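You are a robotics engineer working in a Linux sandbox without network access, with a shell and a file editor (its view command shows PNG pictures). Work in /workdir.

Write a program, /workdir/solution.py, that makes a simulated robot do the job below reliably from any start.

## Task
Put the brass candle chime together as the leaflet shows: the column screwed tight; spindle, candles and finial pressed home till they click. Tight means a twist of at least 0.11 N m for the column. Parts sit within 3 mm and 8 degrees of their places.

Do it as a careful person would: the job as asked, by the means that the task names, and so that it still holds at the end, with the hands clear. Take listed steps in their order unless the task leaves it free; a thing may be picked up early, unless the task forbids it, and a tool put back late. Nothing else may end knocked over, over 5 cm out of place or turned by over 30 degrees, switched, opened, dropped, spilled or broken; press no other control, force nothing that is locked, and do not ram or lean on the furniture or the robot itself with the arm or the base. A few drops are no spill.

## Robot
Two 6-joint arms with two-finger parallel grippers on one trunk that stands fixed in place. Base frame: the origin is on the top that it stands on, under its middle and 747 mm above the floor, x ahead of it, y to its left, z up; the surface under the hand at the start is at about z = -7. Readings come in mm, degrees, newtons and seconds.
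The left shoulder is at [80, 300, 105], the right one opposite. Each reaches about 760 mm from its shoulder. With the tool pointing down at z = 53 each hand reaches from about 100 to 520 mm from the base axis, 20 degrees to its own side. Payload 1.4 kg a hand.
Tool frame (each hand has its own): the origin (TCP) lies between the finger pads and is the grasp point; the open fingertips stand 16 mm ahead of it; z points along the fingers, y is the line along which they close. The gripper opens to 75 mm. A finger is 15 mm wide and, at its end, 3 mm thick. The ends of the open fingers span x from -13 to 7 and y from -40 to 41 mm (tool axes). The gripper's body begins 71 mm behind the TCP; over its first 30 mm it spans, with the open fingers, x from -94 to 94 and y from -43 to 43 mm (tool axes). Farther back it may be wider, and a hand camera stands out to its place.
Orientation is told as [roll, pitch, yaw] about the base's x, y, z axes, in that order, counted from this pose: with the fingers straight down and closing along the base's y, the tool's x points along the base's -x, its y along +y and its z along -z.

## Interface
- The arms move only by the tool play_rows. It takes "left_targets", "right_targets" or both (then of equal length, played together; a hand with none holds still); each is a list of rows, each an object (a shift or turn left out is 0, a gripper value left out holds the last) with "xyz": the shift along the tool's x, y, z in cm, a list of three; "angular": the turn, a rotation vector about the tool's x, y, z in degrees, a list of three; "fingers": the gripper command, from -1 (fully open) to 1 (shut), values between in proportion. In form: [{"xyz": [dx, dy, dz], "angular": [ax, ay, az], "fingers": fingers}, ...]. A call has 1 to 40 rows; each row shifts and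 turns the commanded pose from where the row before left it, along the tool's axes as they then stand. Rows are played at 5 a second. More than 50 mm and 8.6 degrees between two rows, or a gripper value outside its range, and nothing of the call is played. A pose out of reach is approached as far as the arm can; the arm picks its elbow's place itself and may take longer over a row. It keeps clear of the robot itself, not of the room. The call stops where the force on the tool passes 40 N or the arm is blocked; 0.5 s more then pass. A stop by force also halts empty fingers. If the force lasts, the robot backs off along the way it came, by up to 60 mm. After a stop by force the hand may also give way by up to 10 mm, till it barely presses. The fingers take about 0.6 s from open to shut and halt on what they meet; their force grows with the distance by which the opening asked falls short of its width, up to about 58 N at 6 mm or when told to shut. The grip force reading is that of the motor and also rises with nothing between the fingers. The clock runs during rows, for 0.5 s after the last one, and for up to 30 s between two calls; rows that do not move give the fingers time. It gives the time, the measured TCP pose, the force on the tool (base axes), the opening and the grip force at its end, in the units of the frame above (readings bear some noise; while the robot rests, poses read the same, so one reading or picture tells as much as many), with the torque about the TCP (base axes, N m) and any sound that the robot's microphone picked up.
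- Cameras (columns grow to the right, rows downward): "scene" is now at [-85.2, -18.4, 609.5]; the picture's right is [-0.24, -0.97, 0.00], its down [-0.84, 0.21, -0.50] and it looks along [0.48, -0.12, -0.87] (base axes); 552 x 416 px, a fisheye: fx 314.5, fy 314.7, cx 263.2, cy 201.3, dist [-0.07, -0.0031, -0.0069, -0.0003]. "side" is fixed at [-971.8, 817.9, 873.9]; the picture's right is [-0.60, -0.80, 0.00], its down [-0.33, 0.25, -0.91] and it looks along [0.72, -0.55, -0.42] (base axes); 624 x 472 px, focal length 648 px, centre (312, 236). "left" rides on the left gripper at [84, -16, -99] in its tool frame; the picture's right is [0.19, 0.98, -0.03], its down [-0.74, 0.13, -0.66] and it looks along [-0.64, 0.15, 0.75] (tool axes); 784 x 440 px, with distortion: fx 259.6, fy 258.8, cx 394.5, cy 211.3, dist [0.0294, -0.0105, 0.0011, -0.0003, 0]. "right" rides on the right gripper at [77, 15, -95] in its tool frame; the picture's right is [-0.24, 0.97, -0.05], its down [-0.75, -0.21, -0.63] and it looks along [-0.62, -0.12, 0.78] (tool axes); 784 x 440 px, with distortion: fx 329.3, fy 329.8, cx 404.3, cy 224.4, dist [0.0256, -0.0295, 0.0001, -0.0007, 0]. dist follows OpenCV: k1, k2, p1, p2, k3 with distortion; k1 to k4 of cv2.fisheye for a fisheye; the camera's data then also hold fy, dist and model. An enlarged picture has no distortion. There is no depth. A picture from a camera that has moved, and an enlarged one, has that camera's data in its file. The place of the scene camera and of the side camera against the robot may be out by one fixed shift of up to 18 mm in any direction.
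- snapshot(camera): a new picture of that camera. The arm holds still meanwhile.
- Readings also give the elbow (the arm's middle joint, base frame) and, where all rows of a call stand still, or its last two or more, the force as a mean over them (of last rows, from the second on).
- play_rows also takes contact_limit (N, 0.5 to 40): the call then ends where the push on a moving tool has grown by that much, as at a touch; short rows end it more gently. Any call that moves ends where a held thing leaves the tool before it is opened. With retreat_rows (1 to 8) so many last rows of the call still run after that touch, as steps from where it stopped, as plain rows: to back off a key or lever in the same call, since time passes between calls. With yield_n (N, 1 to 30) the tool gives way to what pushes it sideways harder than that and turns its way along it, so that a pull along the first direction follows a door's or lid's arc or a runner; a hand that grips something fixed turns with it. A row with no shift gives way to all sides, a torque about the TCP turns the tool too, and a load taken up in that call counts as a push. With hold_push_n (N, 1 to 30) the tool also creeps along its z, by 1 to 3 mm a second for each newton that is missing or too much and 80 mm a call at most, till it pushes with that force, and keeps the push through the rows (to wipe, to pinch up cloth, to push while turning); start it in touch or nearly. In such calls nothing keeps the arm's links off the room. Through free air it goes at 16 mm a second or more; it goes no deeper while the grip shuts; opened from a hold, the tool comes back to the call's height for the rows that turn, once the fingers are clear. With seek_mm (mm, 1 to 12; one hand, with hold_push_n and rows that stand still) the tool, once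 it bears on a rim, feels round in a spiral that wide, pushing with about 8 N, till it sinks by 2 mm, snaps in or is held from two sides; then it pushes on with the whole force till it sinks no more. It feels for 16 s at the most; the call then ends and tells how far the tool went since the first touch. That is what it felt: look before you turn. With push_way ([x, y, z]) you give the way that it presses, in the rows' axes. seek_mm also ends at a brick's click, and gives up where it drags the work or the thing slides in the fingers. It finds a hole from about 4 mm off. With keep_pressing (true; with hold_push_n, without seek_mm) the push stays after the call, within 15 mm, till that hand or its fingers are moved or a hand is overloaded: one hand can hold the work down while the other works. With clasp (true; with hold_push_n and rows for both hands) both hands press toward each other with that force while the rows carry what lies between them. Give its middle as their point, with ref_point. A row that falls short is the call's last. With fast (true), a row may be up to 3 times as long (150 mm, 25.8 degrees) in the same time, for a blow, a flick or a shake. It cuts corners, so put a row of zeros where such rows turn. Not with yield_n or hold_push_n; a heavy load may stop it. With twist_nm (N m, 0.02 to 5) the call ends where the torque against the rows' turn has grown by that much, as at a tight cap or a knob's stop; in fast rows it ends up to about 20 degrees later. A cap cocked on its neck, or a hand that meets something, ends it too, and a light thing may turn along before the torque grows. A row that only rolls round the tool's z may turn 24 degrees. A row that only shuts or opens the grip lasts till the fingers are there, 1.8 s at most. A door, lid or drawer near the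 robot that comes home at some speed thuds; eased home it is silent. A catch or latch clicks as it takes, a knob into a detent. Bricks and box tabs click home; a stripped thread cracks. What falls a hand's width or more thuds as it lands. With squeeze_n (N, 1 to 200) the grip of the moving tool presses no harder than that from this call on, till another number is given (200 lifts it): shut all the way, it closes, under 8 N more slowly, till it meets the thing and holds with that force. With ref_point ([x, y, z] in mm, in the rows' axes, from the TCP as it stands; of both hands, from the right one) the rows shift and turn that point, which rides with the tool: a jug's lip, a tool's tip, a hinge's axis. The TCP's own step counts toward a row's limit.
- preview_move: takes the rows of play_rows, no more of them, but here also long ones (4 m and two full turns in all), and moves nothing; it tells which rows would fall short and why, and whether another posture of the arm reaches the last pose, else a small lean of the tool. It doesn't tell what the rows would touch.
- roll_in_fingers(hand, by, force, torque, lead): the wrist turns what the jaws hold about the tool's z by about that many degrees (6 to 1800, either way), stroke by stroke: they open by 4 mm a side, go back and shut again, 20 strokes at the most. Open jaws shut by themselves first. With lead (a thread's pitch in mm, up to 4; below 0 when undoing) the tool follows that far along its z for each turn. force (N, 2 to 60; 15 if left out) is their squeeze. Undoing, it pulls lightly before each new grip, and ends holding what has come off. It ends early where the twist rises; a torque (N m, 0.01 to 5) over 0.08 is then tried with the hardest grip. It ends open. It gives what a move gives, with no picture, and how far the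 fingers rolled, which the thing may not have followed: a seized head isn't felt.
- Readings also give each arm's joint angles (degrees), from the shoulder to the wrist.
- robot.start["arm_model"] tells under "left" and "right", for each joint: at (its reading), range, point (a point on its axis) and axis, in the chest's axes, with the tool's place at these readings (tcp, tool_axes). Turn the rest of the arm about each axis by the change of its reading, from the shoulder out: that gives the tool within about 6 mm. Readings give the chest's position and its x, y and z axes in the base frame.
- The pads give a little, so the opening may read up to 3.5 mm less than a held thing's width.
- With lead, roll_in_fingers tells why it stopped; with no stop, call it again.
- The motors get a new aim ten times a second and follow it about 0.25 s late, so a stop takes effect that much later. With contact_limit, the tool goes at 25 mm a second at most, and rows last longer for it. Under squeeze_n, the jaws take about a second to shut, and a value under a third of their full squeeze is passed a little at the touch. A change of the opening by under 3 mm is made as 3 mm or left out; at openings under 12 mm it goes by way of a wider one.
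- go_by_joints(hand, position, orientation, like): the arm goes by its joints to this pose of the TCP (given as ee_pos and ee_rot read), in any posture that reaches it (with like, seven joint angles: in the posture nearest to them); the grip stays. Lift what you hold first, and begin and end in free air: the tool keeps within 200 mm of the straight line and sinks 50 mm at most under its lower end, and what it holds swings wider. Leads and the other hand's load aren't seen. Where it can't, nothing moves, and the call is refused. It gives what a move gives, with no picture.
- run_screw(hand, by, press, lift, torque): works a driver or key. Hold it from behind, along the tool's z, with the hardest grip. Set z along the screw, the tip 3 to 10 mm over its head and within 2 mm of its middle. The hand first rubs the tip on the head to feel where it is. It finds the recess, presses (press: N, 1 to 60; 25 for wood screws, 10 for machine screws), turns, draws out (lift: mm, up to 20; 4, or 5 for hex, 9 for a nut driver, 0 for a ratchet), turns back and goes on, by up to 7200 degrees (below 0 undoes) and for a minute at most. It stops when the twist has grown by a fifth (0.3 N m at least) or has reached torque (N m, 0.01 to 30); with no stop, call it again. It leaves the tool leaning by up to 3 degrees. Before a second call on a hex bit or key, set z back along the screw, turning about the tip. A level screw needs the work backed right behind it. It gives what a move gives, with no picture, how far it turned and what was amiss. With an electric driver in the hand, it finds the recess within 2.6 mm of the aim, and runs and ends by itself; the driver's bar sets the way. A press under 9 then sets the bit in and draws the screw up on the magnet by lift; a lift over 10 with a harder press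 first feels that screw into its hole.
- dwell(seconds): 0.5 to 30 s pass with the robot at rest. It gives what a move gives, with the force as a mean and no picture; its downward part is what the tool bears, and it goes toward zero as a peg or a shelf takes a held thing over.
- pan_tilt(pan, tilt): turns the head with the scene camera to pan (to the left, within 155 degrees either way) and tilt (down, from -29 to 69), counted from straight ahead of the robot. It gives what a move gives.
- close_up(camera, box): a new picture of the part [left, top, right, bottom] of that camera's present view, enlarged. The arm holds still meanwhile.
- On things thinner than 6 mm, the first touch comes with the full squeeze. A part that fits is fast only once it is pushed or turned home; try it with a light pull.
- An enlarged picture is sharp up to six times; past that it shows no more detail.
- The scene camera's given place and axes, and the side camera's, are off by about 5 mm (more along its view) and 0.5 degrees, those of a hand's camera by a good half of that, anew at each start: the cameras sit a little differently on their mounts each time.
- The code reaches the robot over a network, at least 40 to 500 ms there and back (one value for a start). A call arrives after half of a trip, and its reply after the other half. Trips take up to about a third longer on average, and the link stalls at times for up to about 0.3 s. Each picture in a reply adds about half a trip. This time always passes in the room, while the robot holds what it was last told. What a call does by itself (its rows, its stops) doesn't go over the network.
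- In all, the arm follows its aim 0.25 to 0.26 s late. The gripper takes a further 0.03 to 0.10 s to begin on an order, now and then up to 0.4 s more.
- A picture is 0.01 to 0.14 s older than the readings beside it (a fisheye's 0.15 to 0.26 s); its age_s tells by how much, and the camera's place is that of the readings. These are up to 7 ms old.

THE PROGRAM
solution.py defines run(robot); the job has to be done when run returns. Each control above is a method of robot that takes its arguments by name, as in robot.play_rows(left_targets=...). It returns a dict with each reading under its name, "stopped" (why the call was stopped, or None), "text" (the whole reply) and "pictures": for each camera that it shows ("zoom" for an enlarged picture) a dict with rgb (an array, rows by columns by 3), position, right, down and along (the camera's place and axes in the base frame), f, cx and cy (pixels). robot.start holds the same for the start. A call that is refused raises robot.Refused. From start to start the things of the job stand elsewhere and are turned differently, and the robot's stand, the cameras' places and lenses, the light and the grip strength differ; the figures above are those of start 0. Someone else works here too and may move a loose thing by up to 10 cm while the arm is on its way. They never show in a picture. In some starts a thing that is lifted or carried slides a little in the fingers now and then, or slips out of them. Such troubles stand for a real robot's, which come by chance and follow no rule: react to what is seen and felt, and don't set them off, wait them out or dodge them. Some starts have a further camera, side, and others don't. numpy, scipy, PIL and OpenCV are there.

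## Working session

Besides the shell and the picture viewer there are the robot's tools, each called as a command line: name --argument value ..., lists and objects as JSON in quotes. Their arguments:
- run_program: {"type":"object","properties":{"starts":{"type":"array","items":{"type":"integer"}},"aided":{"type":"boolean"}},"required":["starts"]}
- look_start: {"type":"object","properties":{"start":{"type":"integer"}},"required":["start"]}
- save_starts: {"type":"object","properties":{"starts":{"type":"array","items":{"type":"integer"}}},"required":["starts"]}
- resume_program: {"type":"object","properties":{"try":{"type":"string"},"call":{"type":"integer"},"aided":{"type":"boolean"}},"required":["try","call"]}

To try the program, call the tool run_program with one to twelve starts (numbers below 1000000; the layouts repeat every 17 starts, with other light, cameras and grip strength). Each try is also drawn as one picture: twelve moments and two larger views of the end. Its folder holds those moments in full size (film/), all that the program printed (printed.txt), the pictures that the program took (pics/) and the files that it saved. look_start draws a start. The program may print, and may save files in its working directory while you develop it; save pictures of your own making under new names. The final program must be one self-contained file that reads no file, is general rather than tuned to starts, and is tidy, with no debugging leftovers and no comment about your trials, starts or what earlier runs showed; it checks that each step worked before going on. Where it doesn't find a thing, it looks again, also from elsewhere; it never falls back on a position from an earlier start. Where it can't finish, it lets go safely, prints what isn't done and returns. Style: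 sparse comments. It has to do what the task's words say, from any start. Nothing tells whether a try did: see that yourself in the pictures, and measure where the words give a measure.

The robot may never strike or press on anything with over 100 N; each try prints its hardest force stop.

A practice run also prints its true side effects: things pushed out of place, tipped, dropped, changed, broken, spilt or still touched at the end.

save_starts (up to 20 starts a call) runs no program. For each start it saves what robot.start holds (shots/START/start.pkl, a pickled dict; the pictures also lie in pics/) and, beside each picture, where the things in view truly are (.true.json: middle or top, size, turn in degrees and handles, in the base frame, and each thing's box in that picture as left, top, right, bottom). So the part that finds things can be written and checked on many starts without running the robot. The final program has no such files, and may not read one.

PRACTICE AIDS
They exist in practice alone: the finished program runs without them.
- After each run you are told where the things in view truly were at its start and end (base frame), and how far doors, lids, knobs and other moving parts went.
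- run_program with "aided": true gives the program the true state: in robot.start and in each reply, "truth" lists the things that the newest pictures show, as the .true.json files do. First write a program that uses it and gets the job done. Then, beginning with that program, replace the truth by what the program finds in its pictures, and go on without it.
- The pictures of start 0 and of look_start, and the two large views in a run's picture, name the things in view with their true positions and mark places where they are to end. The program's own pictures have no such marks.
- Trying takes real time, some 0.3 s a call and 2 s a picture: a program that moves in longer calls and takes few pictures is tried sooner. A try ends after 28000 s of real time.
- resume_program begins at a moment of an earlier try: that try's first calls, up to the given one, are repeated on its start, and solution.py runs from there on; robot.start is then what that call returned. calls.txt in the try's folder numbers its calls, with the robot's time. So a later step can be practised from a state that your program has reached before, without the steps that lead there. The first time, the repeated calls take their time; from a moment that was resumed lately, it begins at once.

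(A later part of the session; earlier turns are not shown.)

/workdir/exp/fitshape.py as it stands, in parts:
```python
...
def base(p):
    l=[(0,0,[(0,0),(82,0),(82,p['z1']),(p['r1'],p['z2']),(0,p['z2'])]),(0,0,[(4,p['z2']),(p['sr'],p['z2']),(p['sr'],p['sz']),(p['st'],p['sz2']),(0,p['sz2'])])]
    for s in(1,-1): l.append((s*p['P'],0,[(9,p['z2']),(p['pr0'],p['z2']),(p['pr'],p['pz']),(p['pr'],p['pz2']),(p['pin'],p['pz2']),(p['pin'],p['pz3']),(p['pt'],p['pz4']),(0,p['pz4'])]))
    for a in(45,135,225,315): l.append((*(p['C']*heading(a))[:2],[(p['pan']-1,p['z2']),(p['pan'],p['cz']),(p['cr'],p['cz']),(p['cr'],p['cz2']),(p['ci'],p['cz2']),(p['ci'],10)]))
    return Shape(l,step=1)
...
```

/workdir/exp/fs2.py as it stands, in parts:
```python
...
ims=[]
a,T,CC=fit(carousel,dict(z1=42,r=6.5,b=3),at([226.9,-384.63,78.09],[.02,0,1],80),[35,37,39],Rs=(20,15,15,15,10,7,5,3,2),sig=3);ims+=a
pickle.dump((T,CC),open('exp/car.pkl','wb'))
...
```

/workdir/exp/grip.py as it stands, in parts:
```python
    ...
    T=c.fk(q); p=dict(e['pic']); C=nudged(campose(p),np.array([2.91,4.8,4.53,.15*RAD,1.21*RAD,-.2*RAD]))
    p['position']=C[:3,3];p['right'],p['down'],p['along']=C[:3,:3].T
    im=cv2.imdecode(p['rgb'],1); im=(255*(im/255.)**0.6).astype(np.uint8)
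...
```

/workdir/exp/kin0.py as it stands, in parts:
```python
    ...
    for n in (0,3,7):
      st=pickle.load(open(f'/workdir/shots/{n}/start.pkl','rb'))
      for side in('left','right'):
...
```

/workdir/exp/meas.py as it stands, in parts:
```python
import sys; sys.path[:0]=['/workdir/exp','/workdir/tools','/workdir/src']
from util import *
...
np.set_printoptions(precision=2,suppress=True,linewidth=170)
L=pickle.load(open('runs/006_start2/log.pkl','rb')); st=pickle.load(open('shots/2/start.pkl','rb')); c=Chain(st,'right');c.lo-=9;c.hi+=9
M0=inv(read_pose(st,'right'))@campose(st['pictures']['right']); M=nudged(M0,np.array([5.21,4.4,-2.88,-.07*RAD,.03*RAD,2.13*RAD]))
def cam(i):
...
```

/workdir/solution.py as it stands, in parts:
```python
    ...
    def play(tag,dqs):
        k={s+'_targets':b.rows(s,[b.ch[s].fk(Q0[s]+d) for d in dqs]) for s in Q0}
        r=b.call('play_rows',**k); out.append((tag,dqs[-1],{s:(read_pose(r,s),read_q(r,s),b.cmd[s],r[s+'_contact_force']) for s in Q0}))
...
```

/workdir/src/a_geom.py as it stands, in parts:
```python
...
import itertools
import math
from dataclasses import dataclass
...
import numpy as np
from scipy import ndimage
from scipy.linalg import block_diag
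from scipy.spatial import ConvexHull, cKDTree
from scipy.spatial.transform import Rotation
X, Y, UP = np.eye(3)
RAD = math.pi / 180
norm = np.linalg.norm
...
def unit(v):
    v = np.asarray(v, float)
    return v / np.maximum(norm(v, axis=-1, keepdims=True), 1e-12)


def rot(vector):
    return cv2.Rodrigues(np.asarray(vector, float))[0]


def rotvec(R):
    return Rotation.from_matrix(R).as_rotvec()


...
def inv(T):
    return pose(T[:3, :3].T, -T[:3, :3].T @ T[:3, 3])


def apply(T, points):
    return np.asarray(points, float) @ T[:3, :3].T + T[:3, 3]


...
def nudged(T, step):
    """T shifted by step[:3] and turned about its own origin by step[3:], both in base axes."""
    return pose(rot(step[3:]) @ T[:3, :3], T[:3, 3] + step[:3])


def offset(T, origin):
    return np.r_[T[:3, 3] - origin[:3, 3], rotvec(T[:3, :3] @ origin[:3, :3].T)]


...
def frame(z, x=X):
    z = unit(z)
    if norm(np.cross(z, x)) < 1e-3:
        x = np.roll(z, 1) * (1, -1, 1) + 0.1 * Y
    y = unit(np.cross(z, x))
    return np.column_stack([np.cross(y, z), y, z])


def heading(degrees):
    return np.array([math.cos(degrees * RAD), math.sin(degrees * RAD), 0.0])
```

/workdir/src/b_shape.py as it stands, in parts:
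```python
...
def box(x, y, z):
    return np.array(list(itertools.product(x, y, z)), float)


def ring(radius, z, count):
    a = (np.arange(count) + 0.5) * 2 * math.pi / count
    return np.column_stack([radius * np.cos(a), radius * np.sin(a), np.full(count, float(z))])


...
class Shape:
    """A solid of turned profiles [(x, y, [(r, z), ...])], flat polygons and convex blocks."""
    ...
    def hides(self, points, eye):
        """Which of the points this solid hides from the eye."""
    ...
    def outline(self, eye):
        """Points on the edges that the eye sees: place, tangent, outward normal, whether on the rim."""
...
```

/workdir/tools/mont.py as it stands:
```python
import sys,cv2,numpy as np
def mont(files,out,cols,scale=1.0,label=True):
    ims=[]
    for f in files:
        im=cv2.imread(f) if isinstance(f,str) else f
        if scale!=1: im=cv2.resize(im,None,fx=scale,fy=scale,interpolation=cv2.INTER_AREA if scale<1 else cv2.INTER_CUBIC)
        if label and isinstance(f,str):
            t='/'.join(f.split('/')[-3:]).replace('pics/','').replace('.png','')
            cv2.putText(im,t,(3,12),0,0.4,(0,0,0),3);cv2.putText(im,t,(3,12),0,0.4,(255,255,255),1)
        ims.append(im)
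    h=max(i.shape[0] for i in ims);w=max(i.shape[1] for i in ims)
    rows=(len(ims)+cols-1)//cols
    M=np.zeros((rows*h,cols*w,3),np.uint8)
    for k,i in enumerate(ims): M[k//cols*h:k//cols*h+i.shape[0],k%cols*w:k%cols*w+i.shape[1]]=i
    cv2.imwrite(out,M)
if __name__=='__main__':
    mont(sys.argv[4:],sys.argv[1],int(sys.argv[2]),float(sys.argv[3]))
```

```bash
cd /workdir
cat > src/c_parts.py <<'E'
from b_shape import *  # DEV


# ---------------------------------------------------------------- the kit

POSTS = [(54, 0), (-54, 0)]
CUPS = [tuple(62.2 * heading(a)[:2]) for a in (45, 135, 225, 315)]
PLATE_Z, STUD_Z, CUP_Z, SHOULDER_Z, PIN_Z = 8.3, 25, 26.1, 84, 100
BOARD_Z = 8


def turned(*profile):
    return [(0, 0, profile)]


def around(corners, count):
    return [np.array(corners) @ rot(UP * 2 * math.pi * k / count).T for k in range(count)]


def holder(x, y, radius):
    return x, y, [(radius + 2, BOARD_Z), (radius, BOARD_Z), (radius, 24), (0, 24)]


def board(x, y, holders):
    return Shape(holders, [[(x, y, BOARD_Z), (-x, y, BOARD_Z), (-x, -y, BOARD_Z), (x, -y, BOARD_Z)]], step=4)


@dataclass(eq=False)
class Kind:
    """A sort of thing; heights count along its axis from its lower end."""
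    name: str
    colour: str
    shape: Shape
    period: float = 0       # turn about the axis after which it looks the same; 0 if round
    rests: tuple = (0,)     # tilts in which it may lie


BASE = Kind('base', 'brass', Shape(
    turned((0, 0), (82, 0), (82, 6), (79.2, PLATE_Z), (0, PLATE_Z))
    + turned((4, PLATE_Z), (3, PLATE_Z), (3, 23.6), (2, STUD_Z), (0, STUD_Z))
    + [(*p, [(9, PLATE_Z), (7, PLATE_Z), (4, 18.3), (4, SHOULDER_Z), (2, SHOULDER_Z), (2, 96.6), (0.6, PIN_Z),
             (0, PIN_Z)]) for p in POSTS]
    + [(*p, [(12, PLATE_Z), (16, 11), (9.4, 11), (9.4, CUP_Z), (6.2, CUP_Z), (6.2, 11)]) for p in CUPS],
    step=2), period=180)
COLUMN = Kind('column', 'brass', Shape(turned(
    (3.3, 3), (3.3, 0), (12, 0), (12, 15), (11.2, 15), (6, 24), (7.75, 35), (5.9, 45), (10, 52), (12.3, 52),
    (12.3, 67), (7.5, 67), (7.5, 85), (2.6, 85), (2.6, 82))), rests=(89, 78, 100, 0, 180))
SPINDLE = Kind('spindle', 'steel', Shape(turned(
    (0, 0), (1.1, 0), (2.5, 3), (2.5, 18), (7, 18), (7, 32), (2.5, 32), (2.5, 110.3), (1.1, 114), (0, 114))),
    rests=(0, 93))
BELL = Kind('bell', 'steel', Shape(turned(
    (0, 0), (18, 0), (17.3, 4), (15, 10), (10, 15), (6, 16.4), (6, 30), (2.3, 30), (2.3, 27)), step=1),
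    rests=(0, 18, 120, 180))
CANDLE = Kind('candle', 'red', Shape(turned(
    (0, 0), (5, 0), (6, 2), (6, 72), (2, 79), (0.6, 79), (0.6, 85), (0, 85))), rests=(0, 90))
CAROUSEL = Kind('carousel', 'brass', Shape(turned(
    (0, 36), (36, 36), (36, 37), (6, 37), (6, 80), (3.1, 80), (3.1, 77))), rests=(0, 12, 123))
FAN = Kind('fan wheel', 'brass', Shape(
    turned((2.8, 3), (2.8, 0), (8, 0), (8, 24), (2.8, 24), (2.8, 21)),
    around(np.array([(8, -2.4, 0), (57.5, -17.4, 0), (60.7, -16.3, 0), (65.3, -3, 0), (65.3, 3, 0), (60.7, 16.3, 0),
                     (57.5, 17.4, 0), (8, 2.4, 0)]) @ rot(X * 19.6 * RAD).T + 7.8 * UP, 8), step=2), period=45)
FINIAL = Kind('finial', 'brass', Shape(turned(
    (2.8, 3), (2.8, 0), (8, 0), (8, 12), (5, 12), (9.4, 17.2), (9.3, 22.7), (6.4, 25.8), (2.9, 29), (1, 36),
    (0, 36)), step=1), rests=(85, 60, 110, 0))
CANDLE_BOARD = Kind('candle board', 'wood', board(90, 110, []), period=180)
PARTS_BOARD = Kind('parts board', 'wood', board(130, 120, []), period=180)
LEAFLET = Kind('leaflet', 'paper', Shape(
    plates=[[(0, -210, 1), (0, 210, 1), (135, 210, 265), (135, -210, 265)]], step=8), period=360)


# ---------------------------------------------------------------- the robot's build

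JOINTS = [((0, 0, 0), 2), ((20, 0, 0), 1), ((0, 0, 264), 1), ((245, 0, 60), 1), ((74, 0, 0), 2), ((0, 0, 0), 0)]
FLANGE = pose(rot(Y * math.pi / 2), (166.3, 0, -44))
MASSES = np.array([0, 1.47, 0.98, 0.47, 0.4, 0.6])
MASS_CENTRES = np.array([(0, 0, 0), (0, 0, 132), (122, 0, 54), (60, 0, 55), (35, 0, 0), (90, 0, -8)])
FULL_OPENING = 75


def drum(a, b, radius):
    rim = ring(radius * 1.05, 0, 8) @ frame(np.subtract(b, a)).T
    return np.vstack([rim + a, rim + b])


LINK_BLOCKS = [
    [drum((0, 0, -105), (0, 0, 0), 42), drum((20, -42, 0), (20, 42, 0), 36)],
    [box((-28, 28), (-36, 36), (0, 264)), drum((0, -42, 264), (0, 42, 264), 36)],
    [drum((0, 0, 0), (60, 0, 55), 38), box((50, 245), (-32, 32), (35, 85)), drum((245, -36, 60), (245, 36, 60), 32)],
    [box((0, 45), (-38, 38), (-20, 85)), drum((72, 0, 35), (72, 0, 100), 32)],
    [drum((-32, 0, 0), (78, 0, 0), 30)]]
FINGER_BLOCKS = [
    np.array([(x, y, z) for z, back, thick in section for x in (back, 5.5) for y in (0, thick)], float)
    for section in ([(16, -9, 2.5), (-14, -37, 7.5)], [(-14, -37, 7.5), (-42, -66, 19)],
                    [(-42, -66, 19), (-58, -98, 25), (-71, -98, 25)])]
PALM_BLOCK = box((-98, 7), (-48, 48), (-92, -66))
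FIXED_BLOCKS = [box((20, 100), (200, 400), (0, 22)), box((20, 100), (-400, -200), (0, 22)),
                drum((0, 0, 0), (0, 0, 40), 52), drum((0, 0, 0), (-110, 0, 560), 30)]
E
sed -i 's/^import math$/import math\nfrom dataclasses import dataclass\nfrom functools import cached_property/' src/a_geom.py
cat > src/d_view.py <<'E'
from c_parts import *  # DEV


# ---------------------------------------------------------------- pictures

WAYS = 8


def ramp(value, low, high):
    return np.clip((value - low) / (high - low), 0, 1)


def camera_pose(picture):
    axes = np.column_stack([picture[key] for key in ('right', 'down', 'along')])
    return pose(Rotation.from_matrix(axes).as_matrix(), picture['position'])


def way_of(normals):
    return np.round(np.arctan2(normals[..., 1], normals[..., 0]) * WAYS / math.pi).astype(int) % WAYS


class Lens:
    """Where directions fall in a camera's plain, distorted picture."""

    def __init__(self, picture):
        self.f = np.array([picture['f'], picture.get('fy', picture['f'])])
        self.centre = np.array([picture['cx'], picture['cy']])
        self.size = np.array(picture['rgb'].shape[1::-1])
        self.fisheye = picture.get('model') == 'fisheye'
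        self.k = np.r_[1, list(picture.get('dist', ()))[:4 if self.fisheye else 2]][::-1]

    def pixels(self, points):
        flat = points[..., :2] / np.maximum(points[..., 2:], 1e-3)
        r = norm(flat, axis=-1, keepdims=True) + 1e-9
        bent = np.arctan(r) if self.fisheye else r
        return self.centre + self.f * flat / r * bent * np.polyval(self.k, np.minimum(bent, 1.4) ** 2)

    def shows(self, points, border=0):
        uv = self.pixels(points)
        return ((uv > border) & (uv < self.size - border)).all(-1) & (points[..., 2] > 20)


class View:
    """An enlarged picture, good for as long as its camera stands still."""

    def __init__(self, camera, rgb, f, centre):
        self.camera, self.rgb, self.f, self.centre = camera, np.ascontiguousarray(rgb), f, np.array(centre)
        self.size = np.array(rgb.shape[1::-1])

    def pixels(self, local):
        return self.centre + self.f * local[..., :2] / np.maximum(local[..., 2:], 1)

    def project(self, points):
        return self.pixels(apply(inv(self.camera.pose()), points))

    def inside(self, uv, border=3):
        return ((uv > border) & (uv < self.size - 1 - border)).all(-1)

    def rays(self, uv):
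        flat = (np.atleast_2d(uv) - self.centre) / self.f
        return np.column_stack([flat, np.ones(len(flat))]) @ self.camera.pose()[:3, :3].T

    def at_height(self, uv, z):
        eye, rays = self.camera.pose()[:3, 3], self.rays(uv)
        return eye + rays * ((z - eye[2]) / np.minimum(rays[:, 2], -1e-3))[:, None]

    def scaled(self, factor):
        rgb = cv2.resize(self.rgb, None, fx=factor, fy=factor, interpolation=cv2.INTER_AREA)
        return View(self.camera, rgb, self.f * factor, (self.centre + 0.5) * factor - 0.5)

    @cached_property
    def smooth(self):
        return cv2.GaussianBlur(self.rgb.astype(np.float32), (0, 0), 0.9)

    @cached_property
    def slopes(self):
        return [cv2.Sobel(self.smooth, -1, *order, scale=1 / 8) for order in ((1, 0), (0, 1))]

    @cached_property
    def grain(self):
        return 0.6 + float(np.percentile(norm(self.slopes[0][::5, ::5], axis=2), 40))

    @cached_property
    def edge_distance(self):
        """For each of WAYS edge directions, every pixel's distance to the nearest such edge."""
        gx, gy = self.slopes
        found = cv2.Canny((8 * gx).astype(np.int16), (8 * gy).astype(np.int16), 10 * self.grain, 20 * self.grain,
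                          L2gradient=True)
        v, u = np.nonzero(found)
        a, b = gx[v, u], gy[v, u]
        way = np.arctan2(2 * (a * b).sum(1), (a * a - b * b).sum(1)) * WAYS / (2 * math.pi)
        maps = np.empty((WAYS, *found.shape), np.float32)
        for k in range(WAYS):
            alike = abs((way - k + WAYS / 2) % WAYS - WAYS / 2) < 0.85
            free = np.ones(found.shape, np.uint8)
            free[v[alike], u[alike]] = 0
            maps[k] = np.minimum(cv2.distanceTransform(free, cv2.DIST_L2, 3), 200)
        return maps

    @cached_property
    def colours(self):
        """How much each pixel looks like each material, from 0 to 1."""
        r, g, b = np.moveaxis(np.log(self.smooth + 8), 2, 0)
        yellow, red = g - b, r - g
        return {
            'brass': ramp(yellow, 0.35, 0.6) * ramp(red, 0.75, 0.55),
            'red': ramp(red, 0.5, 0.8) * ramp(yellow, 0.55, 0.35),
            'wood': ramp(yellow, 0.04, 0.12) * ramp(yellow, 0.55, 0.42) * ramp(red, -0.08, 0) * ramp(g, 4.5, 4.8),
            'paper': ramp(abs(r - b), 0.24, 0.16) * ramp(g, 4.6, 4.9),
            'steel': ramp(abs(r - b), 0.25, 0.12) * ramp(abs(red), 0.3, 0.15) * ramp(g, 4.2, 4.6)}

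    def edges_across(self, uv, normals, reach):
        """The strongest edges along each normal: their offsets in pixels and how sure they are."""
        steps = np.arange(-math.ceil(reach) - 1, math.ceil(reach) + 2)
        grid = (uv[:, None] + steps[:, None] * normals[:, None]).astype(np.float32)
        aside = (1.5 * normals[:, None, ::-1] * (1, -1)).astype(np.float32)
        gx, gy = [sum(cv2.remap(g, grid + k * aside, None, cv2.INTER_LINEAR) for k in (-1, 0, 1)) / 3
                  for g in self.slopes]
        nx, ny = normals.T[:, :, None, None].astype(np.float32)
        across, along = norm(gx * nx + gy * ny, axis=2), norm(gx * ny - gy * nx, axis=2)
        before, here, after = across[:, :-2], across[:, 1:-1], across[:, 2:]
        peak = (here >= before) & (here > after) & (here > 2.5 * along[:, 1:-1])
        strength = np.maximum(here - self.grain, 0) * peak
        offsets = steps[1:-1] + np.clip(0.5 * (after - before) / np.maximum(2 * here - before - after, 1e-6), -1, 1)
        best = np.argsort(-strength, axis=1)[:, :5]
        strength = np.take_along_axis(strength, best, 1)
        return np.take_along_axis(offsets, best, 1), strength / (strength + 3 * self.grain)
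E
cat > src/e_belief.py <<'E'
from d_view import *  # DEV


# ---------------------------------------------------------------- what is believed about cameras, arms and things

def spread(shift, turn):
    """Standard deviations of a pose, from millimetres and degrees (one value or three each)."""
    return np.r_[np.ones(3) * shift, np.ones(3) * turn * RAD]


def twist_basis(R, p):
    """Maps a shift and a turn about p, in the axes R, to a twist about the base frame's origin."""
    return np.block([[R, np.cross(p, R.T).T], [np.zeros((3, 3)), R]])


class Belief:
    """One Kalman filter over all estimates, six numbers each."""

    def __init__(self):
        self.estimates, self.cov = [], np.zeros((0, 0))

    def save(self):
        return [e.value for e in self.estimates], self.cov.copy()

    def restore(self, saved, step=None):
        self.cov = saved[1].copy()
        for e, value in zip(self.estimates, saved[0]):
            if step is None or not step[e.at].any():
                e.value = value
            else:
                e.value = nudged(value, step[e.at]) if value.ndim == 2 else value + step[e.at]

    def twist(self, *terms):
        J = np.zeros((6, len(self.cov)))
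        for estimate, columns in terms:
            J[:, estimate.at] = columns
        return J


class Estimate:
    def __init__(self, belief, value, sigma):
        self.belief, self.at = belief, slice(len(belief.cov), len(belief.cov) + 6)
        belief.estimates.append(self)
        belief.cov = np.pad(belief.cov, (0, 6))
        self.reset(value, sigma)

    def reset(self, value, sigma):
        self.value = value
        self.loosen(sigma, keep=0)

    def loosen(self, sigma, keep=1):
        cov, keep = self.belief.cov, np.ones(6) * keep
        cov[self.at] *= keep[:, None]
        cov[:, self.at] *= keep
        cov[self.at, self.at] += np.diag(np.square(sigma))


class Placed:
    """A pose that is estimated, either in the base frame or in the tool frame of its carrier."""

    def __init__(self, belief, T, sigma, carrier=None, pivot=(0, 0, 0)):
        self.belief, self.estimate = belief, Estimate(belief, T, sigma)
        self.carrier, self.pivot = carrier, np.array(pivot, float)

    def put(self, T, sigma, carrier=None, pivot=None):
        self.carrier = carrier
        self.pivot = self.pivot if pivot is None else np.array(pivot, float)
        T = T @ pose(p=self.pivot)
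        self.estimate.reset(inv(carrier.pose()) @ T if carrier else T, sigma)

    def local(self):
        return self.estimate.value @ pose(p=-self.pivot)

    def pose(self):
        return self.carrier.pose() @ self.local() if self.carrier else self.local()

    def twist(self):
        if not self.carrier:
            return self.belief.twist((self.estimate, twist_basis(np.eye(3), self.estimate.value[:3, 3])))
        tool = self.carrier.pose()
        own = twist_basis(tool[:3, :3], apply(tool, self.estimate.value[:3, 3]))
        return self.carrier.twist() + self.belief.twist((self.estimate, own))


class Camera(Placed):
    def __init__(self, belief, name, picture, T, sigma, carrier=None):
        super().__init__(belief, T, sigma, carrier)
        self.name, self.lens = name, Lens(picture)


class Body(Placed):
    def __init__(self, belief, kind):
        super().__init__(belief, np.eye(4), spread(1, 1), pivot=kind.shape.middle)
        self.kind, self.shape, self.known, self.fitted = kind, kind.shape, False, False

    def point(self, height):
        return apply(self.pose(), height * UP)

    def middle(self):
        return apply(self.pose(), self.shape.middle)

    def axis(self):
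        return self.pose()[:3, 2]

    def skin(self):
        return apply(self.pose(), self.shape.skin)


def unhidden(points, eye, solids):
    seen = np.ones(len(points), bool)
    for shape, T in solids:
        back = inv(T)
        seen[seen] = ~shape.hides(apply(back, points[seen]), apply(back, eye))
    return seen


class Trace:
    """The outline of one body, as one view would show it at the pose T."""

    def __init__(self, view, body, T, solids, most=260):
        self.view, self.body, self.support = view, body, 0.0
        eye = view.camera.pose()[:3, 3]
        points, tangents, normals, rim = body.shape.outline(apply(inv(T), eye))
        keep = np.flatnonzero(view.inside(view.project(apply(T, points))))
        self.share = len(keep) / max(len(points), 1)
        if len(keep) > most:
            keep = keep[np.random.default_rng(0).permutation(len(keep))[:most]]
        seen = unhidden(apply(T, points[keep] + 0.3 * normals[keep]), eye, solids)
        self.share *= seen.mean() if len(keep) else 0
        keep = keep[seen]
        self.points, self.tangents, self.normals, self.rim = points[keep], tangents[keep], normals[keep], rim[keep]
        self.scale = view.f / max(apply(inv(view.camera.pose()) @ T, body.shape.middle)[2], 40)

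    def __len__(self):
        return len(self.points)

    def pixels(self, T):
        M = inv(self.view.camera.pose()) @ T
        uv = self.view.pixels(apply(M, self.points))
        along = unit(self.view.pixels(apply(M, self.points + 0.1 * self.tangents)) - uv)
        return uv, along[:, ::-1] * (1, -1)

    def aim_at(self, T):
        self.anchors, self.across = self.pixels(T)
        self.offsets, self.sure = np.zeros((len(self), 1)), np.ones((len(self), 1))

    def seek_edges(self, reach):
        self.anchors, self.across = self.pixels(self.body.pose())
        self.offsets, self.sure = self.view.edges_across(self.anchors, self.across, reach)

    def equations(self, blur, gate):
        """Normal equations for the body's twist against the camera's."""
        camera = self.view.camera.pose()
        world = apply(self.body.pose(), self.points)
        local = apply(inv(camera), world)
        misses = self.offsets - ((self.view.pixels(local) - self.anchors) * self.across).sum(1)[:, None]
        weights = self.sure * np.exp(-0.5 * (misses / (gate * (1 + 0.05 * self.scale))) ** 2)
        total = weights.sum(1) + 1e-9
        self.hits = ((abs(misses) < 1 + 0.08 * self.scale) & (self.sure > 0.1)).any(1)
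        self.support = self.hits.mean()
        depth = np.maximum(local[:, 2:], 1)
        slope = np.column_stack([self.across, -(self.across * local[:, :2] / depth).sum(1)]) * self.view.f / depth
        slope = slope @ camera[:3, :3].T
        rows = np.hstack([slope, np.cross(world, slope)])
        # Neighbouring edge points err together, so a whole outline counts as 25 points at most.
        weight = total / (total + 0.15) / max(len(self) / 25, 3) / (blur ** 2 + (0.06 * self.scale) ** 2)
        return rows.T @ (rows * weight[:, None]), rows.T @ (weight * (weights * misses).sum(1) / total)


def fit(belief, traces, guesses=None, reach=6):
    """Updates the belief so that the traces lie on edges; guesses tell where to begin."""
    saved, step = belief.save(), np.zeros(len(belief.cov))

    def improve(blur, gate):
        J = np.vstack([t.body.twist() - t.view.camera.twist() for t in traces])
        parts = [t.equations(blur, gate) for t in traces]
        H, b = block_diag(*[p[0] for p in parts]), np.concatenate([p[1] for p in parts])
        PJ = saved[1] @ J.T
        gain = np.linalg.solve((np.eye(len(J)) + H @ J @ PJ).T, PJ.T).T
        step[:] = gain @ (b + H @ (J @ step))
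        belief.restore(saved, step)
        return gain, H @ PJ.T

    if guesses:
        for t in traces:
            t.aim_at(guesses.get(t.body, t.body.pose()))
            t.sure *= t.body in guesses
        for _ in range(3):
            improve(1, 1e4)
    for gates in ((reach / 2, reach / 3, reach / 4), (1.5, 1.2, 0.9), (0.7, 0.7)):
        for t in traces:
            t.seek_edges(2.5 * gates[0] * (1 + 0.05 * t.scale) + 1)
        for gate in gates:
            gain, rest = improve(0.6 * gate, gate)
    cov = saved[1] - gain @ rest
    belief.cov = (cov + cov.T) / 2


def edge_score(traces, poses, tolerance):
    """For each pose, the share of outline points that lie within about tolerance mm of a like edge."""
    total, count = 0, 0
    for t in traces:
        every = len(t) // 110 + 1
        M = (inv(t.view.camera.pose()) @ poses)[:, :3].astype(np.float32)
        x, y, z = np.moveaxis(M[:, :, :3] @ t.points[::every].T.astype(np.float32) + M[:, :, 3:], 1, 0)
        z = np.float32(t.view.f) / np.maximum(z, 1)
        u = (x * z + np.float32(t.view.centre[0] + 0.5)).astype(int).clip(0, t.view.size[0] - 1)
        v = (y * z + np.float32(t.view.centre[1] + 0.5)).astype(int).clip(0, t.view.size[1] - 1)
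        distance = t.view.edge_distance[way_of(t.pixels(poses[0])[1][::every]), v, u]
        total = total + np.maximum(1 - distance / (1.5 + tolerance * t.scale), 0).sum(1)
        count += distance.shape[1]
    return total / count


def search(traces, T, cov, rng, count=1200):
    """The pose near T that best suits the edges; cov spreads the middle's shift and turn, in base axes."""
    shape = traces[0].body.shape
    middle, root = apply(T, shape.middle), np.linalg.cholesky(cov + 1e-9 * np.eye(6))
    wide = math.sqrt(np.trace(cov[:3, :3]) / 3 + np.trace(cov[3:, 3:]) * shape.radius ** 2 / 12)
    steps = np.zeros((1, 6))
    for shrink, keep in ((1.2, 60), (0.45, 30), (0.2, 12), (0.1, 5), (0.04, 1)):
        fresh = steps[rng.integers(len(steps), size=count)] + shrink * rng.normal(size=(count, 6)) @ root.T
        steps = np.vstack([steps, fresh])
        turns = Rotation.from_rotvec(steps[:, 3:]).as_matrix()
        poses = np.tile(T, (len(steps), 1, 1))
        poses[:, :3, :3] = turns @ T[:3, :3]
        poses[:, :3, 3] = middle + steps[:, :3] + turns @ (T[:3, 3] - middle)
        score = edge_score(traces, poses, 0.7 * shrink * wide) - 0.002 * (np.linalg.solve(root, steps.T) ** 2).sum(0)
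        best = np.argsort(-score)[:keep]
        steps, count = steps[best], max(count * 2 // 3, 200)
    return poses[best[0]], score[best[0]]
E
sed -i 's/^from scipy import ndimage/from scipy import ndimage\nfrom scipy.linalg import block_diag/; s/import ConvexHull/import ConvexHull, cKDTree/' src/a_geom.py
cat > src/f_arm.py <<'E'
from e_belief import *  # DEV


# ---------------------------------------------------------------- the arms

class Setback(Exception):
    """A step went wrong and may be tried again."""


def spin(axis, degrees):
    a = np.asarray(degrees, float) * RAD
    T = np.zeros((*a.shape, 4, 4))
    i, j = (axis + 1) % 3, (axis + 2) % 3
    T[..., axis, axis] = T[..., 3, 3] = 1
    T[..., i, i] = T[..., j, j] = np.cos(a)
    T[..., j, i] = np.sin(a)
    T[..., i, j] = -T[..., j, i]
    return T


def chain(root, q):
    """The frames of the six links and of the tool, for one posture or many."""
    frames, q = [root], np.asarray(q)
    for k, (shift, axis) in enumerate(JOINTS):
        step = spin(axis, q[..., k])
        step[..., :3, 3] = shift
        frames.append(frames[-1] @ step)
    return frames[1:] + [frames[-1] @ FLANGE]


def posture(root, T):
    """The elbow-up joint angles for one tool pose or many; NaN where out of reach."""
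    W = inv(root) @ T @ inv(FLANGE)
    swivel = np.arctan2(W[..., 1, 3], W[..., 0, 3])
    W = spin(2, -swivel / RAD) @ W
    pitch = np.arctan2(-W[..., 0, 0], -W[..., 2, 0]) + math.pi / 2
    side, roll = np.arcsin(np.clip(W[..., 1, 0], -1, 1)), np.arctan2(-W[..., 1, 2], W[..., 1, 1])
    upper, fore, wrist = JOINTS[2][0][2], norm(JOINTS[3][0]), JOINTS[4][0][0]
    out, up = W[..., 0, 3] - JOINTS[1][0][0] - wrist * np.cos(pitch), W[..., 2, 3] + wrist * np.sin(pitch)
    cos = (out ** 2 + up ** 2 - upper ** 2 - fore ** 2) / (2 * upper * fore)
    bend = np.arccos(np.where(abs(cos) < 0.985, cos, np.nan))
    shoulder = np.arctan2(out, up) - np.arctan2(fore * np.sin(bend), upper + fore * cos)
    elbow = bend - math.atan2(JOINTS[3][0][0], JOINTS[3][0][2])
    return np.stack([swivel, shoulder, elbow, pitch - shoulder - elbow, side, roll], -1) / RAD


def joint_twists(frames):
    """The twist that one radian of each joint gives, as columns."""
    axes = np.array([T[:3, axis] for T, (_, axis) in zip(frames, JOINTS)])
    return np.hstack([np.cross([T[:3, 3] for T in frames[:6]], axes), axes]).T


def gravity_torques(q):
    frames = chain(np.eye(4), q)
    weights = -9.81 * MASSES[:, None] * UP
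    loads = np.hstack([weights, np.cross([apply(T, c) for T, c in zip(frames, MASS_CENTRES)], weights)])
    return (np.cumsum(loads[::-1], axis=0)[::-1] * joint_twists(frames).T).sum(1) / 1000


class Arm:
    """One arm: its readings, the errors that lie between them and its true pose, and its moves."""
    USED = [0, 1, 3, 4, 5, 6]
    PLAY = np.array([0.11, 0.05, 0.05, 0.07, 0.08, 0.08])
    LASH = np.array([0, 0.06, 0.06, 0.1, 0.09, 0.06])

    def __init__(self, link, belief, side):
        self.link, self.belief, self.side = link, belief, side
        start, model = link.reading, link.reading['arm_model'][side]
        self.inward = 1 if side == 'right' else -1
        signs, zeros = np.array([self.inward, 1, 1, 1, -self.inward, self.inward]), np.array([0, 0, 90, 0, 90, 0])
        self.low, self.high = np.sort((np.array(model['range'])[self.USED].T - zeros) * signs, axis=0)
        self.mount = pose(p=np.add([*model['point'][0][:2], model['point'][1][2]], start['chest position']))
        self.root = Estimate(belief, self.mount, spread(2, (1, 1.3, 0.3)))
        self.bias = Estimate(belief, np.zeros(6), [0.7, 0.7, 0.7, 2.5, 2.5, 3.5])
        self.flex = Estimate(belief, np.array([0, 0.04, 0.05, 0.27, 0.5, 0.3]), [0.01, 0.01, 0.02, 0.04, 0.1, 0.2])
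        self.play = Estimate(belief, np.zeros(6), self.PLAY)
        self.q, self.held, self.cached = None, None, None
        self.read()
        self.aim = self.reported
        picture = start['pictures'][side]
        eye = inv(self.reported) @ camera_pose(picture)
        self.camera = Camera(belief, side, picture, eye, spread(3, 0.4), self)
        behind = apply(eye, (0, 0, -16))
        self.palm = Shape(blocks=[PALM_BLOCK, apply(eye, box((-13, 13), (-13, 13), (-29, -3))),
                                  drum((-30, 0, -122), behind, 6)])
        self.links = [Shape(blocks=blocks) for blocks in LINK_BLOCKS]
        self.fingers = [Shape(blocks=[b * (1, way, 1) for b in FINGER_BLOCKS]) for way in (1, -1)]

    def read(self):
        reading = self.link.reading
        turn = Rotation.from_euler('xyz', reading[self.side + '_ee_rot'], degrees=True).as_matrix()
        self.opening = reading[self.side + '_grip_width']
        self.force = np.array(reading[self.side + '_contact_force'])
        self.stands_at(pose(turn * (-1, 1, -1), reading[self.side + '_ee_pos']))

    def stands_at(self, reported):
        q = posture(self.mount, reported)
        if self.q is not None:
            self.shake(np.maximum(abs(q - self.q).max() / 25, [abs(q[0] - self.q[0]) / 0.6, 0, 0, 0, 0, 0]))
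        self.q, self.reported, self.torques, self.cached = q, reported, gravity_torques(q), None

    def shake(self, amount):
        """Lets the estimate of the play in the gears fade."""
        keep = np.exp(-np.asarray(amount))
        self.play.value = self.play.value * keep
        self.play.loosen(self.PLAY * np.sqrt(1 - keep ** 2), keep)

    def error(self, torques):
        return self.bias.value + self.flex.value * torques + self.LASH * np.tanh(torques / 0.03) + self.play.value

    def angles(self):
        return self.q + self.error(self.torques)

    def frames(self):
        values = [e.value for e in (self.root, self.bias, self.flex, self.play)]
        if self.cached is None or any(a is not b for a, b in zip(values, self.cached[0])):
            frames = chain(self.root.value, self.angles())
            self.cached = values, frames, joint_twists(frames) * RAD, twist_basis(np.eye(3), values[0][:3, 3])
        return self.cached[1]

    def pose(self):
        return self.frames()[-1]

    def twist(self):
        self.frames()
        joints, root = self.cached[2:]
        return self.belief.twist((self.root, root), (self.bias, joints), (self.play, joints),
                                 (self.flex, joints * self.torques))

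    def tool_at(self, q):
        return chain(self.root.value, q)[-1]

    def solve(self, T):
        return posture(self.root.value, T)

    def slack(self, q):
        """Degrees left to the nearest joint limit; below 0 for what can't be reached."""
        q = q - self.bias.value
        return np.nan_to_num(np.minimum(q - self.low, self.high - q).min(-1), nan=-99)

    def solids(self, frames=None, opening=None):
        frames = frames or self.frames()
        half = (self.opening if opening is None else opening) / 2
        fingers = [(shape, frames[-1] @ pose(p=way * half * Y)) for shape, way in zip(self.fingers, (1, -1))]
        return [*zip(self.links, frames), (self.palm, frames[-1]), *fingers]

    def rows_through(self, postures):
        """Rows that lead the commanded pose through these true postures."""
        rows = []
        for q in postures:
            goal = chain(self.mount, q - self.error(gravity_torques(q)))[-1]
            gap = offset(goal, self.aim)
            pieces = int(max(norm(gap[:3]) / 48, norm(gap[3:]) / RAD / 8.3)) + 1
            for T in [nudged(self.aim, gap * (k + 1) / pieces) for k in range(pieces)]:
                step, self.aim = inv(self.aim) @ T, pose(Rotation.from_matrix(T[:3, :3]).as_matrix(), T[:3, 3])
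                rows.append({'xyz': (step[:3, 3] / 10).tolist(), 'angular': (rotvec(step[:3, :3]) / RAD).tolist()})
        return rows

    def play_rows(self, rows, **options):
        for k in range(0, len(rows), 40):
            reply = self.link.call('play_rows', **{self.side + '_targets': rows[k:k + 40]}, **options)
            if reply['stopped']:
                self.aim = self.reported
                break
        return reply

    def follow(self, postures, **options):
        if np.isnan(postures).any():
            raise Setback(f'the {self.side} arm cannot reach there')
        reply = self.play_rows(self.rows_through(postures), **options)
        if reply['stopped']:
            raise Setback(f'the {self.side} arm was stopped: {reply["stopped"]}')
        return reply

    def open_to(self, opening, **options):
        rows = [{'fingers': float(np.clip(1 - 2 * opening / FULL_OPENING, -1, 1))}, {'xyz': [0, 0, 0]}]
        return self.play_rows(rows, **options)


class Link:
    """Passes calls on to the robot and keeps its newest readings."""

    def __init__(self, robot):
        self.robot, self.reading, self.arms = robot, robot.start, []

    def call(self, name, **arguments):
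        try:
            reply = getattr(self.robot, name)(**arguments)
        except self.robot.Refused as refusal:
            raise Setback(f'{name} was refused: {refusal}') from None
        if 'left_ee_pos' in reply:
            self.reading = reply
            for arm in self.arms:
                arm.read()
        return reply

    def enlarge(self, camera, corners):
        picture = self.call('close_up', camera=camera.name, box=[float(c) for c in corners])['pictures']['zoom']
        return View(camera, picture['rgb'], picture['f'], (picture['cx'] - 0.5, picture['cy'] - 0.5))

    def view(self, camera, points, margin):
        """A picture of these points and margin mm around them; None if they are out of the camera's sight."""
        local = apply(inv(camera.pose()), points)
        local = local[camera.lens.shows(local)]
        if len(local) < 0.2 * len(points):
            return None
        uv = camera.lens.pixels(np.vstack([local + margin * d for d in (X, -X, Y, -Y)]))
        middle, half = (uv.max(0) + uv.min(0)) / 2, np.maximum(np.ptp(uv, axis=0) / 2, camera.lens.size / 16)
        return self.enlarge(camera, np.clip([middle - half, middle + half], 0, camera.lens.size - 1).ravel())
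E
cat > exp/t_cal.py <<'E'
import sys,pickle,time; sys.path[:0]=['/workdir/src','/workdir/tools']
from f_arm import *
from mont import mont
np.set_printoptions(precision=2,suppress=True,linewidth=170)
run=sys.argv[1]; n=run.split('start')[1]
L=pickle.load(open(run+'/log.pkl','rb')); st=pickle.load(open(f'shots/{n}/start.pkl','rb'))
import json; tr=[t for t in json.load(open(f'shots/{n}/pics/000_scene.true.json'))['things'] if t['name']=='chime base'][0]
class R: start=st
link=Link(R); B=Belief(); arm=Arm(link,B,'right'); base=Body(B,BASE); rng=np.random.default_rng(0)
head=Camera(B,'scene',st['pictures']['scene'],camera_pose(L[1]['pic']),spread(12,0.7))
base.put(pose(rot(UP*tr['yaw']*RAD),np.array(tr['centre'])-50*UP),spread(8,(0.01,0.01,2)))
def V(cam,p): return View(cam,cv2.imdecode(p['rgb'],1)[...,::-1],p['f'],(p['cx']-.5,p['cy']-.5))
ims=[];t0=time.time();k=0
for i,e in enumerate(L):
    if e['tag']!='cal' or i%8!=7: continue
    link.reading=e['read'];arm.read();p=e['pic'];K=np.array([[p['f'],0,p['cx']-.5],[0,p['fy'],p['cy']-.5],[0,0,1]]);K2=K.copy();K2[1,1]=p['f']
    v=View(arm.camera,cv2.undistort(cv2.imdecode(p['rgb'],1)[...,::-1],K,np.array(p['dist']),None,K2),p['f'],K[:2,2])
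    t=Trace(v,base,base.pose(),arm.solids())
    if t.share<0.35: continue
    J=np.linalg.inv(twist_basis(np.eye(3),base.middle()))@(base.twist()-arm.camera.twist())
    T,s=search([t],base.pose(),J@B.cov@J.T+np.diag(spread(.5,.2)**2),rng);d=offset(T,base.pose())
    t=Trace(v,base,T,arm.solids());fit(B,[t],{base:T});print(i,round(t.share,2),round(s,2),round(t.support,2),d[:3],arm.bias.value,arm.play.value)
    hv=V(head,L[i+1]['pic']);t2=Trace(hv,base,base.pose(),arm.solids())
    if t2.share>0.3:
        J=np.linalg.inv(twist_basis(np.eye(3),base.middle()))@(base.twist()-head.twist())
        T,s=search([t2],base.pose(),J@B.cov@J.T+np.diag(spread(.5,.2)**2),rng);t2=Trace(hv,base,T,arm.solids());fit(B,[t2],{base:T});print('   head',t2.support)
print(time.time()-t0,base.pose()[:3,3],tr['centre'],offset(arm.root.value,arm.mount)*[1,1,1,57,57,57],offset(head.pose(),camera_pose(L[1]['pic']))*[1,1,1,57,57,57])
link.reading=st;arm.read();ims=[]
for cam in('scene','side'):
    p=st['pictures'][cam];C=camera_pose(p)
    if cam=='scene': C=nudged(C,offset(head.pose(),camera_pose(L[1]['pic'])))
    im=cv2.resize(p['rgb'][...,::-1],None,fx=3,fy=3,interpolation=cv2.INTER_CUBIC);ln=Lens(p)
    for blocks,T in list(zip(LINK_BLOCKS,arm.frames()))+[(FIXED_BLOCKS,np.eye(4))]:
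        for b in blocks: cv2.polylines(im,[cv2.convexHull((3*ln.pixels(apply(inv(C)@T,b))).astype(np.int32))],True,(0,255,0),1)
    u=(3*ln.pixels(apply(inv(C),[150,-200,150]))).astype(int);ims.append(im[max(u[1]-550,0):u[1]+400,max(u[0]-400,0):u[0]+400])
mont(ims,'v/a.png',2)
E
for r in 2 13 11; do python3 exp/t_cal.py runs/005_start$r; done
```

```text
7 0.8 0.69 0.66 [ 1.77 14.98  3.06] [-0.07  0.02  0.    1.01 -1.42  0.88] [-0.  0.  0.  0. -0.  0.]
15 0.34 0.61 0.77 [-5.84 -7.16  0.7 ] [ 0.1  -0.03  0.07  0.78 -1.89  1.88] [-0.01 -0.   -0.   -0.   -0.01  0.  ]
23 0.7 0.6 0.68 [-4.78  0.59 -2.28] [ 0.15  0.1  -0.06  0.46 -1.99  1.72] [-0.01  0.01 -0.   -0.01 -0.   -0.01]
0.3351283073425293 [313.28 -25.52 -10.67] [313.0, -23.0, 42.0] [-0.02  0.16  0.17  0.16 -0.11  0.03] [0. 0. 0. 0. 0. 0.]
7 0.45 0.54 0.69 [ 6.68  2.97 -2.84] [ 0.24 -0.36 -0.3  -0.15 -0.21 -5.17] [ 0.01 -0.   -0.   -0.   -0.   -0.  ]
15 0.87 0.52 0.63 [-8.66  0.18  0.07] [ 0.2  -0.59 -0.16 -1.1  -0.69 -5.45] [ 0.02  0.   -0.   -0.02 -0.01 -0.02]
23 0.68 0.64 0.73 [ 0.5 -6.7  6.3] [ 0.42 -0.   -0.36 -2.69 -0.75 -5.12] [ 0.04  0.   -0.   -0.02  0.   -0.01]
0.34619617462158203 [377.44  -5.67  -8.04] [365.0, -6.0, 46.0] [-0.78 -0.02  0.25 -0.37 -0.14  0.08] [0. 0. 0. 0. 0. 0.]
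23 0.89 0.64 0.74 [ 1.74 -2.92  1.15] [-0.   -0.05  0.01 -0.17  0.07  0.71] [-0. -0.  0. -0.  0.  0.]
31 0.99 0.62 0.62 [ 2.43 -2.71  1.8 ] [ 0.06 -0.15  0.1   0.11 -0.1   1.64] [ 0.05 -0.    0.    0.01  0.01  0.  ]
39 0.43 0.69 0.74 [-3.46  2.17  0.26] [ 0.03  0.02  0.13 -0.25 -0.43  1.52] [-0.09  0.    0.    0.01 -0.03 -0.  ]
   head 0.6802030456852792
47 0.76 0.7 0.73 [-0.01  1.04 -0.83] [-0.07  0.03 -0.04 -0.13 -0.61  1.47] [-0.01 -0.    0.    0.01 -0.    0.  ]
   head 0.7884615384615384
55 0.97 0.68 0.69 [-0.22  1.1  -1.1 ] [-0.07 -0.02 -0.06 -0.03 -0.66  1.53] [-0.03 -0.   -0.    0.01 -0.01  0.01]
71 0.91 0.62 0.68 [ 1.41 -0.31  1.09] [-0.06  0.06 -0.31  0.26 -0.49  1.64] [ 0.05 -0.    0.    0.01  0.02 -0.01]
87 0.85 0.69 0.72 [0.12 3.16 0.12] [-0.    0.12 -0.29  0.27 -0.59  1.77] [-0.03  0.    0.01  0.01 -0.03 -0.01]
95 0.62 0.56 0.68 [ 0.19  1.25 -0.56] [-0.01  0.13 -0.29  0.27 -0.59  1.78] [-0.03 -0.   -0.    0.   -0.    0.01]
0.715878963470459 [345.82  13.31  -5.51] [346.0, 13.0, 42.0] [ 0.06  0.08 -0.04 -0.08 -0.83  0.  ] [-1.7  -3.61 -4.01 -0.06  0.41  0.01]
```

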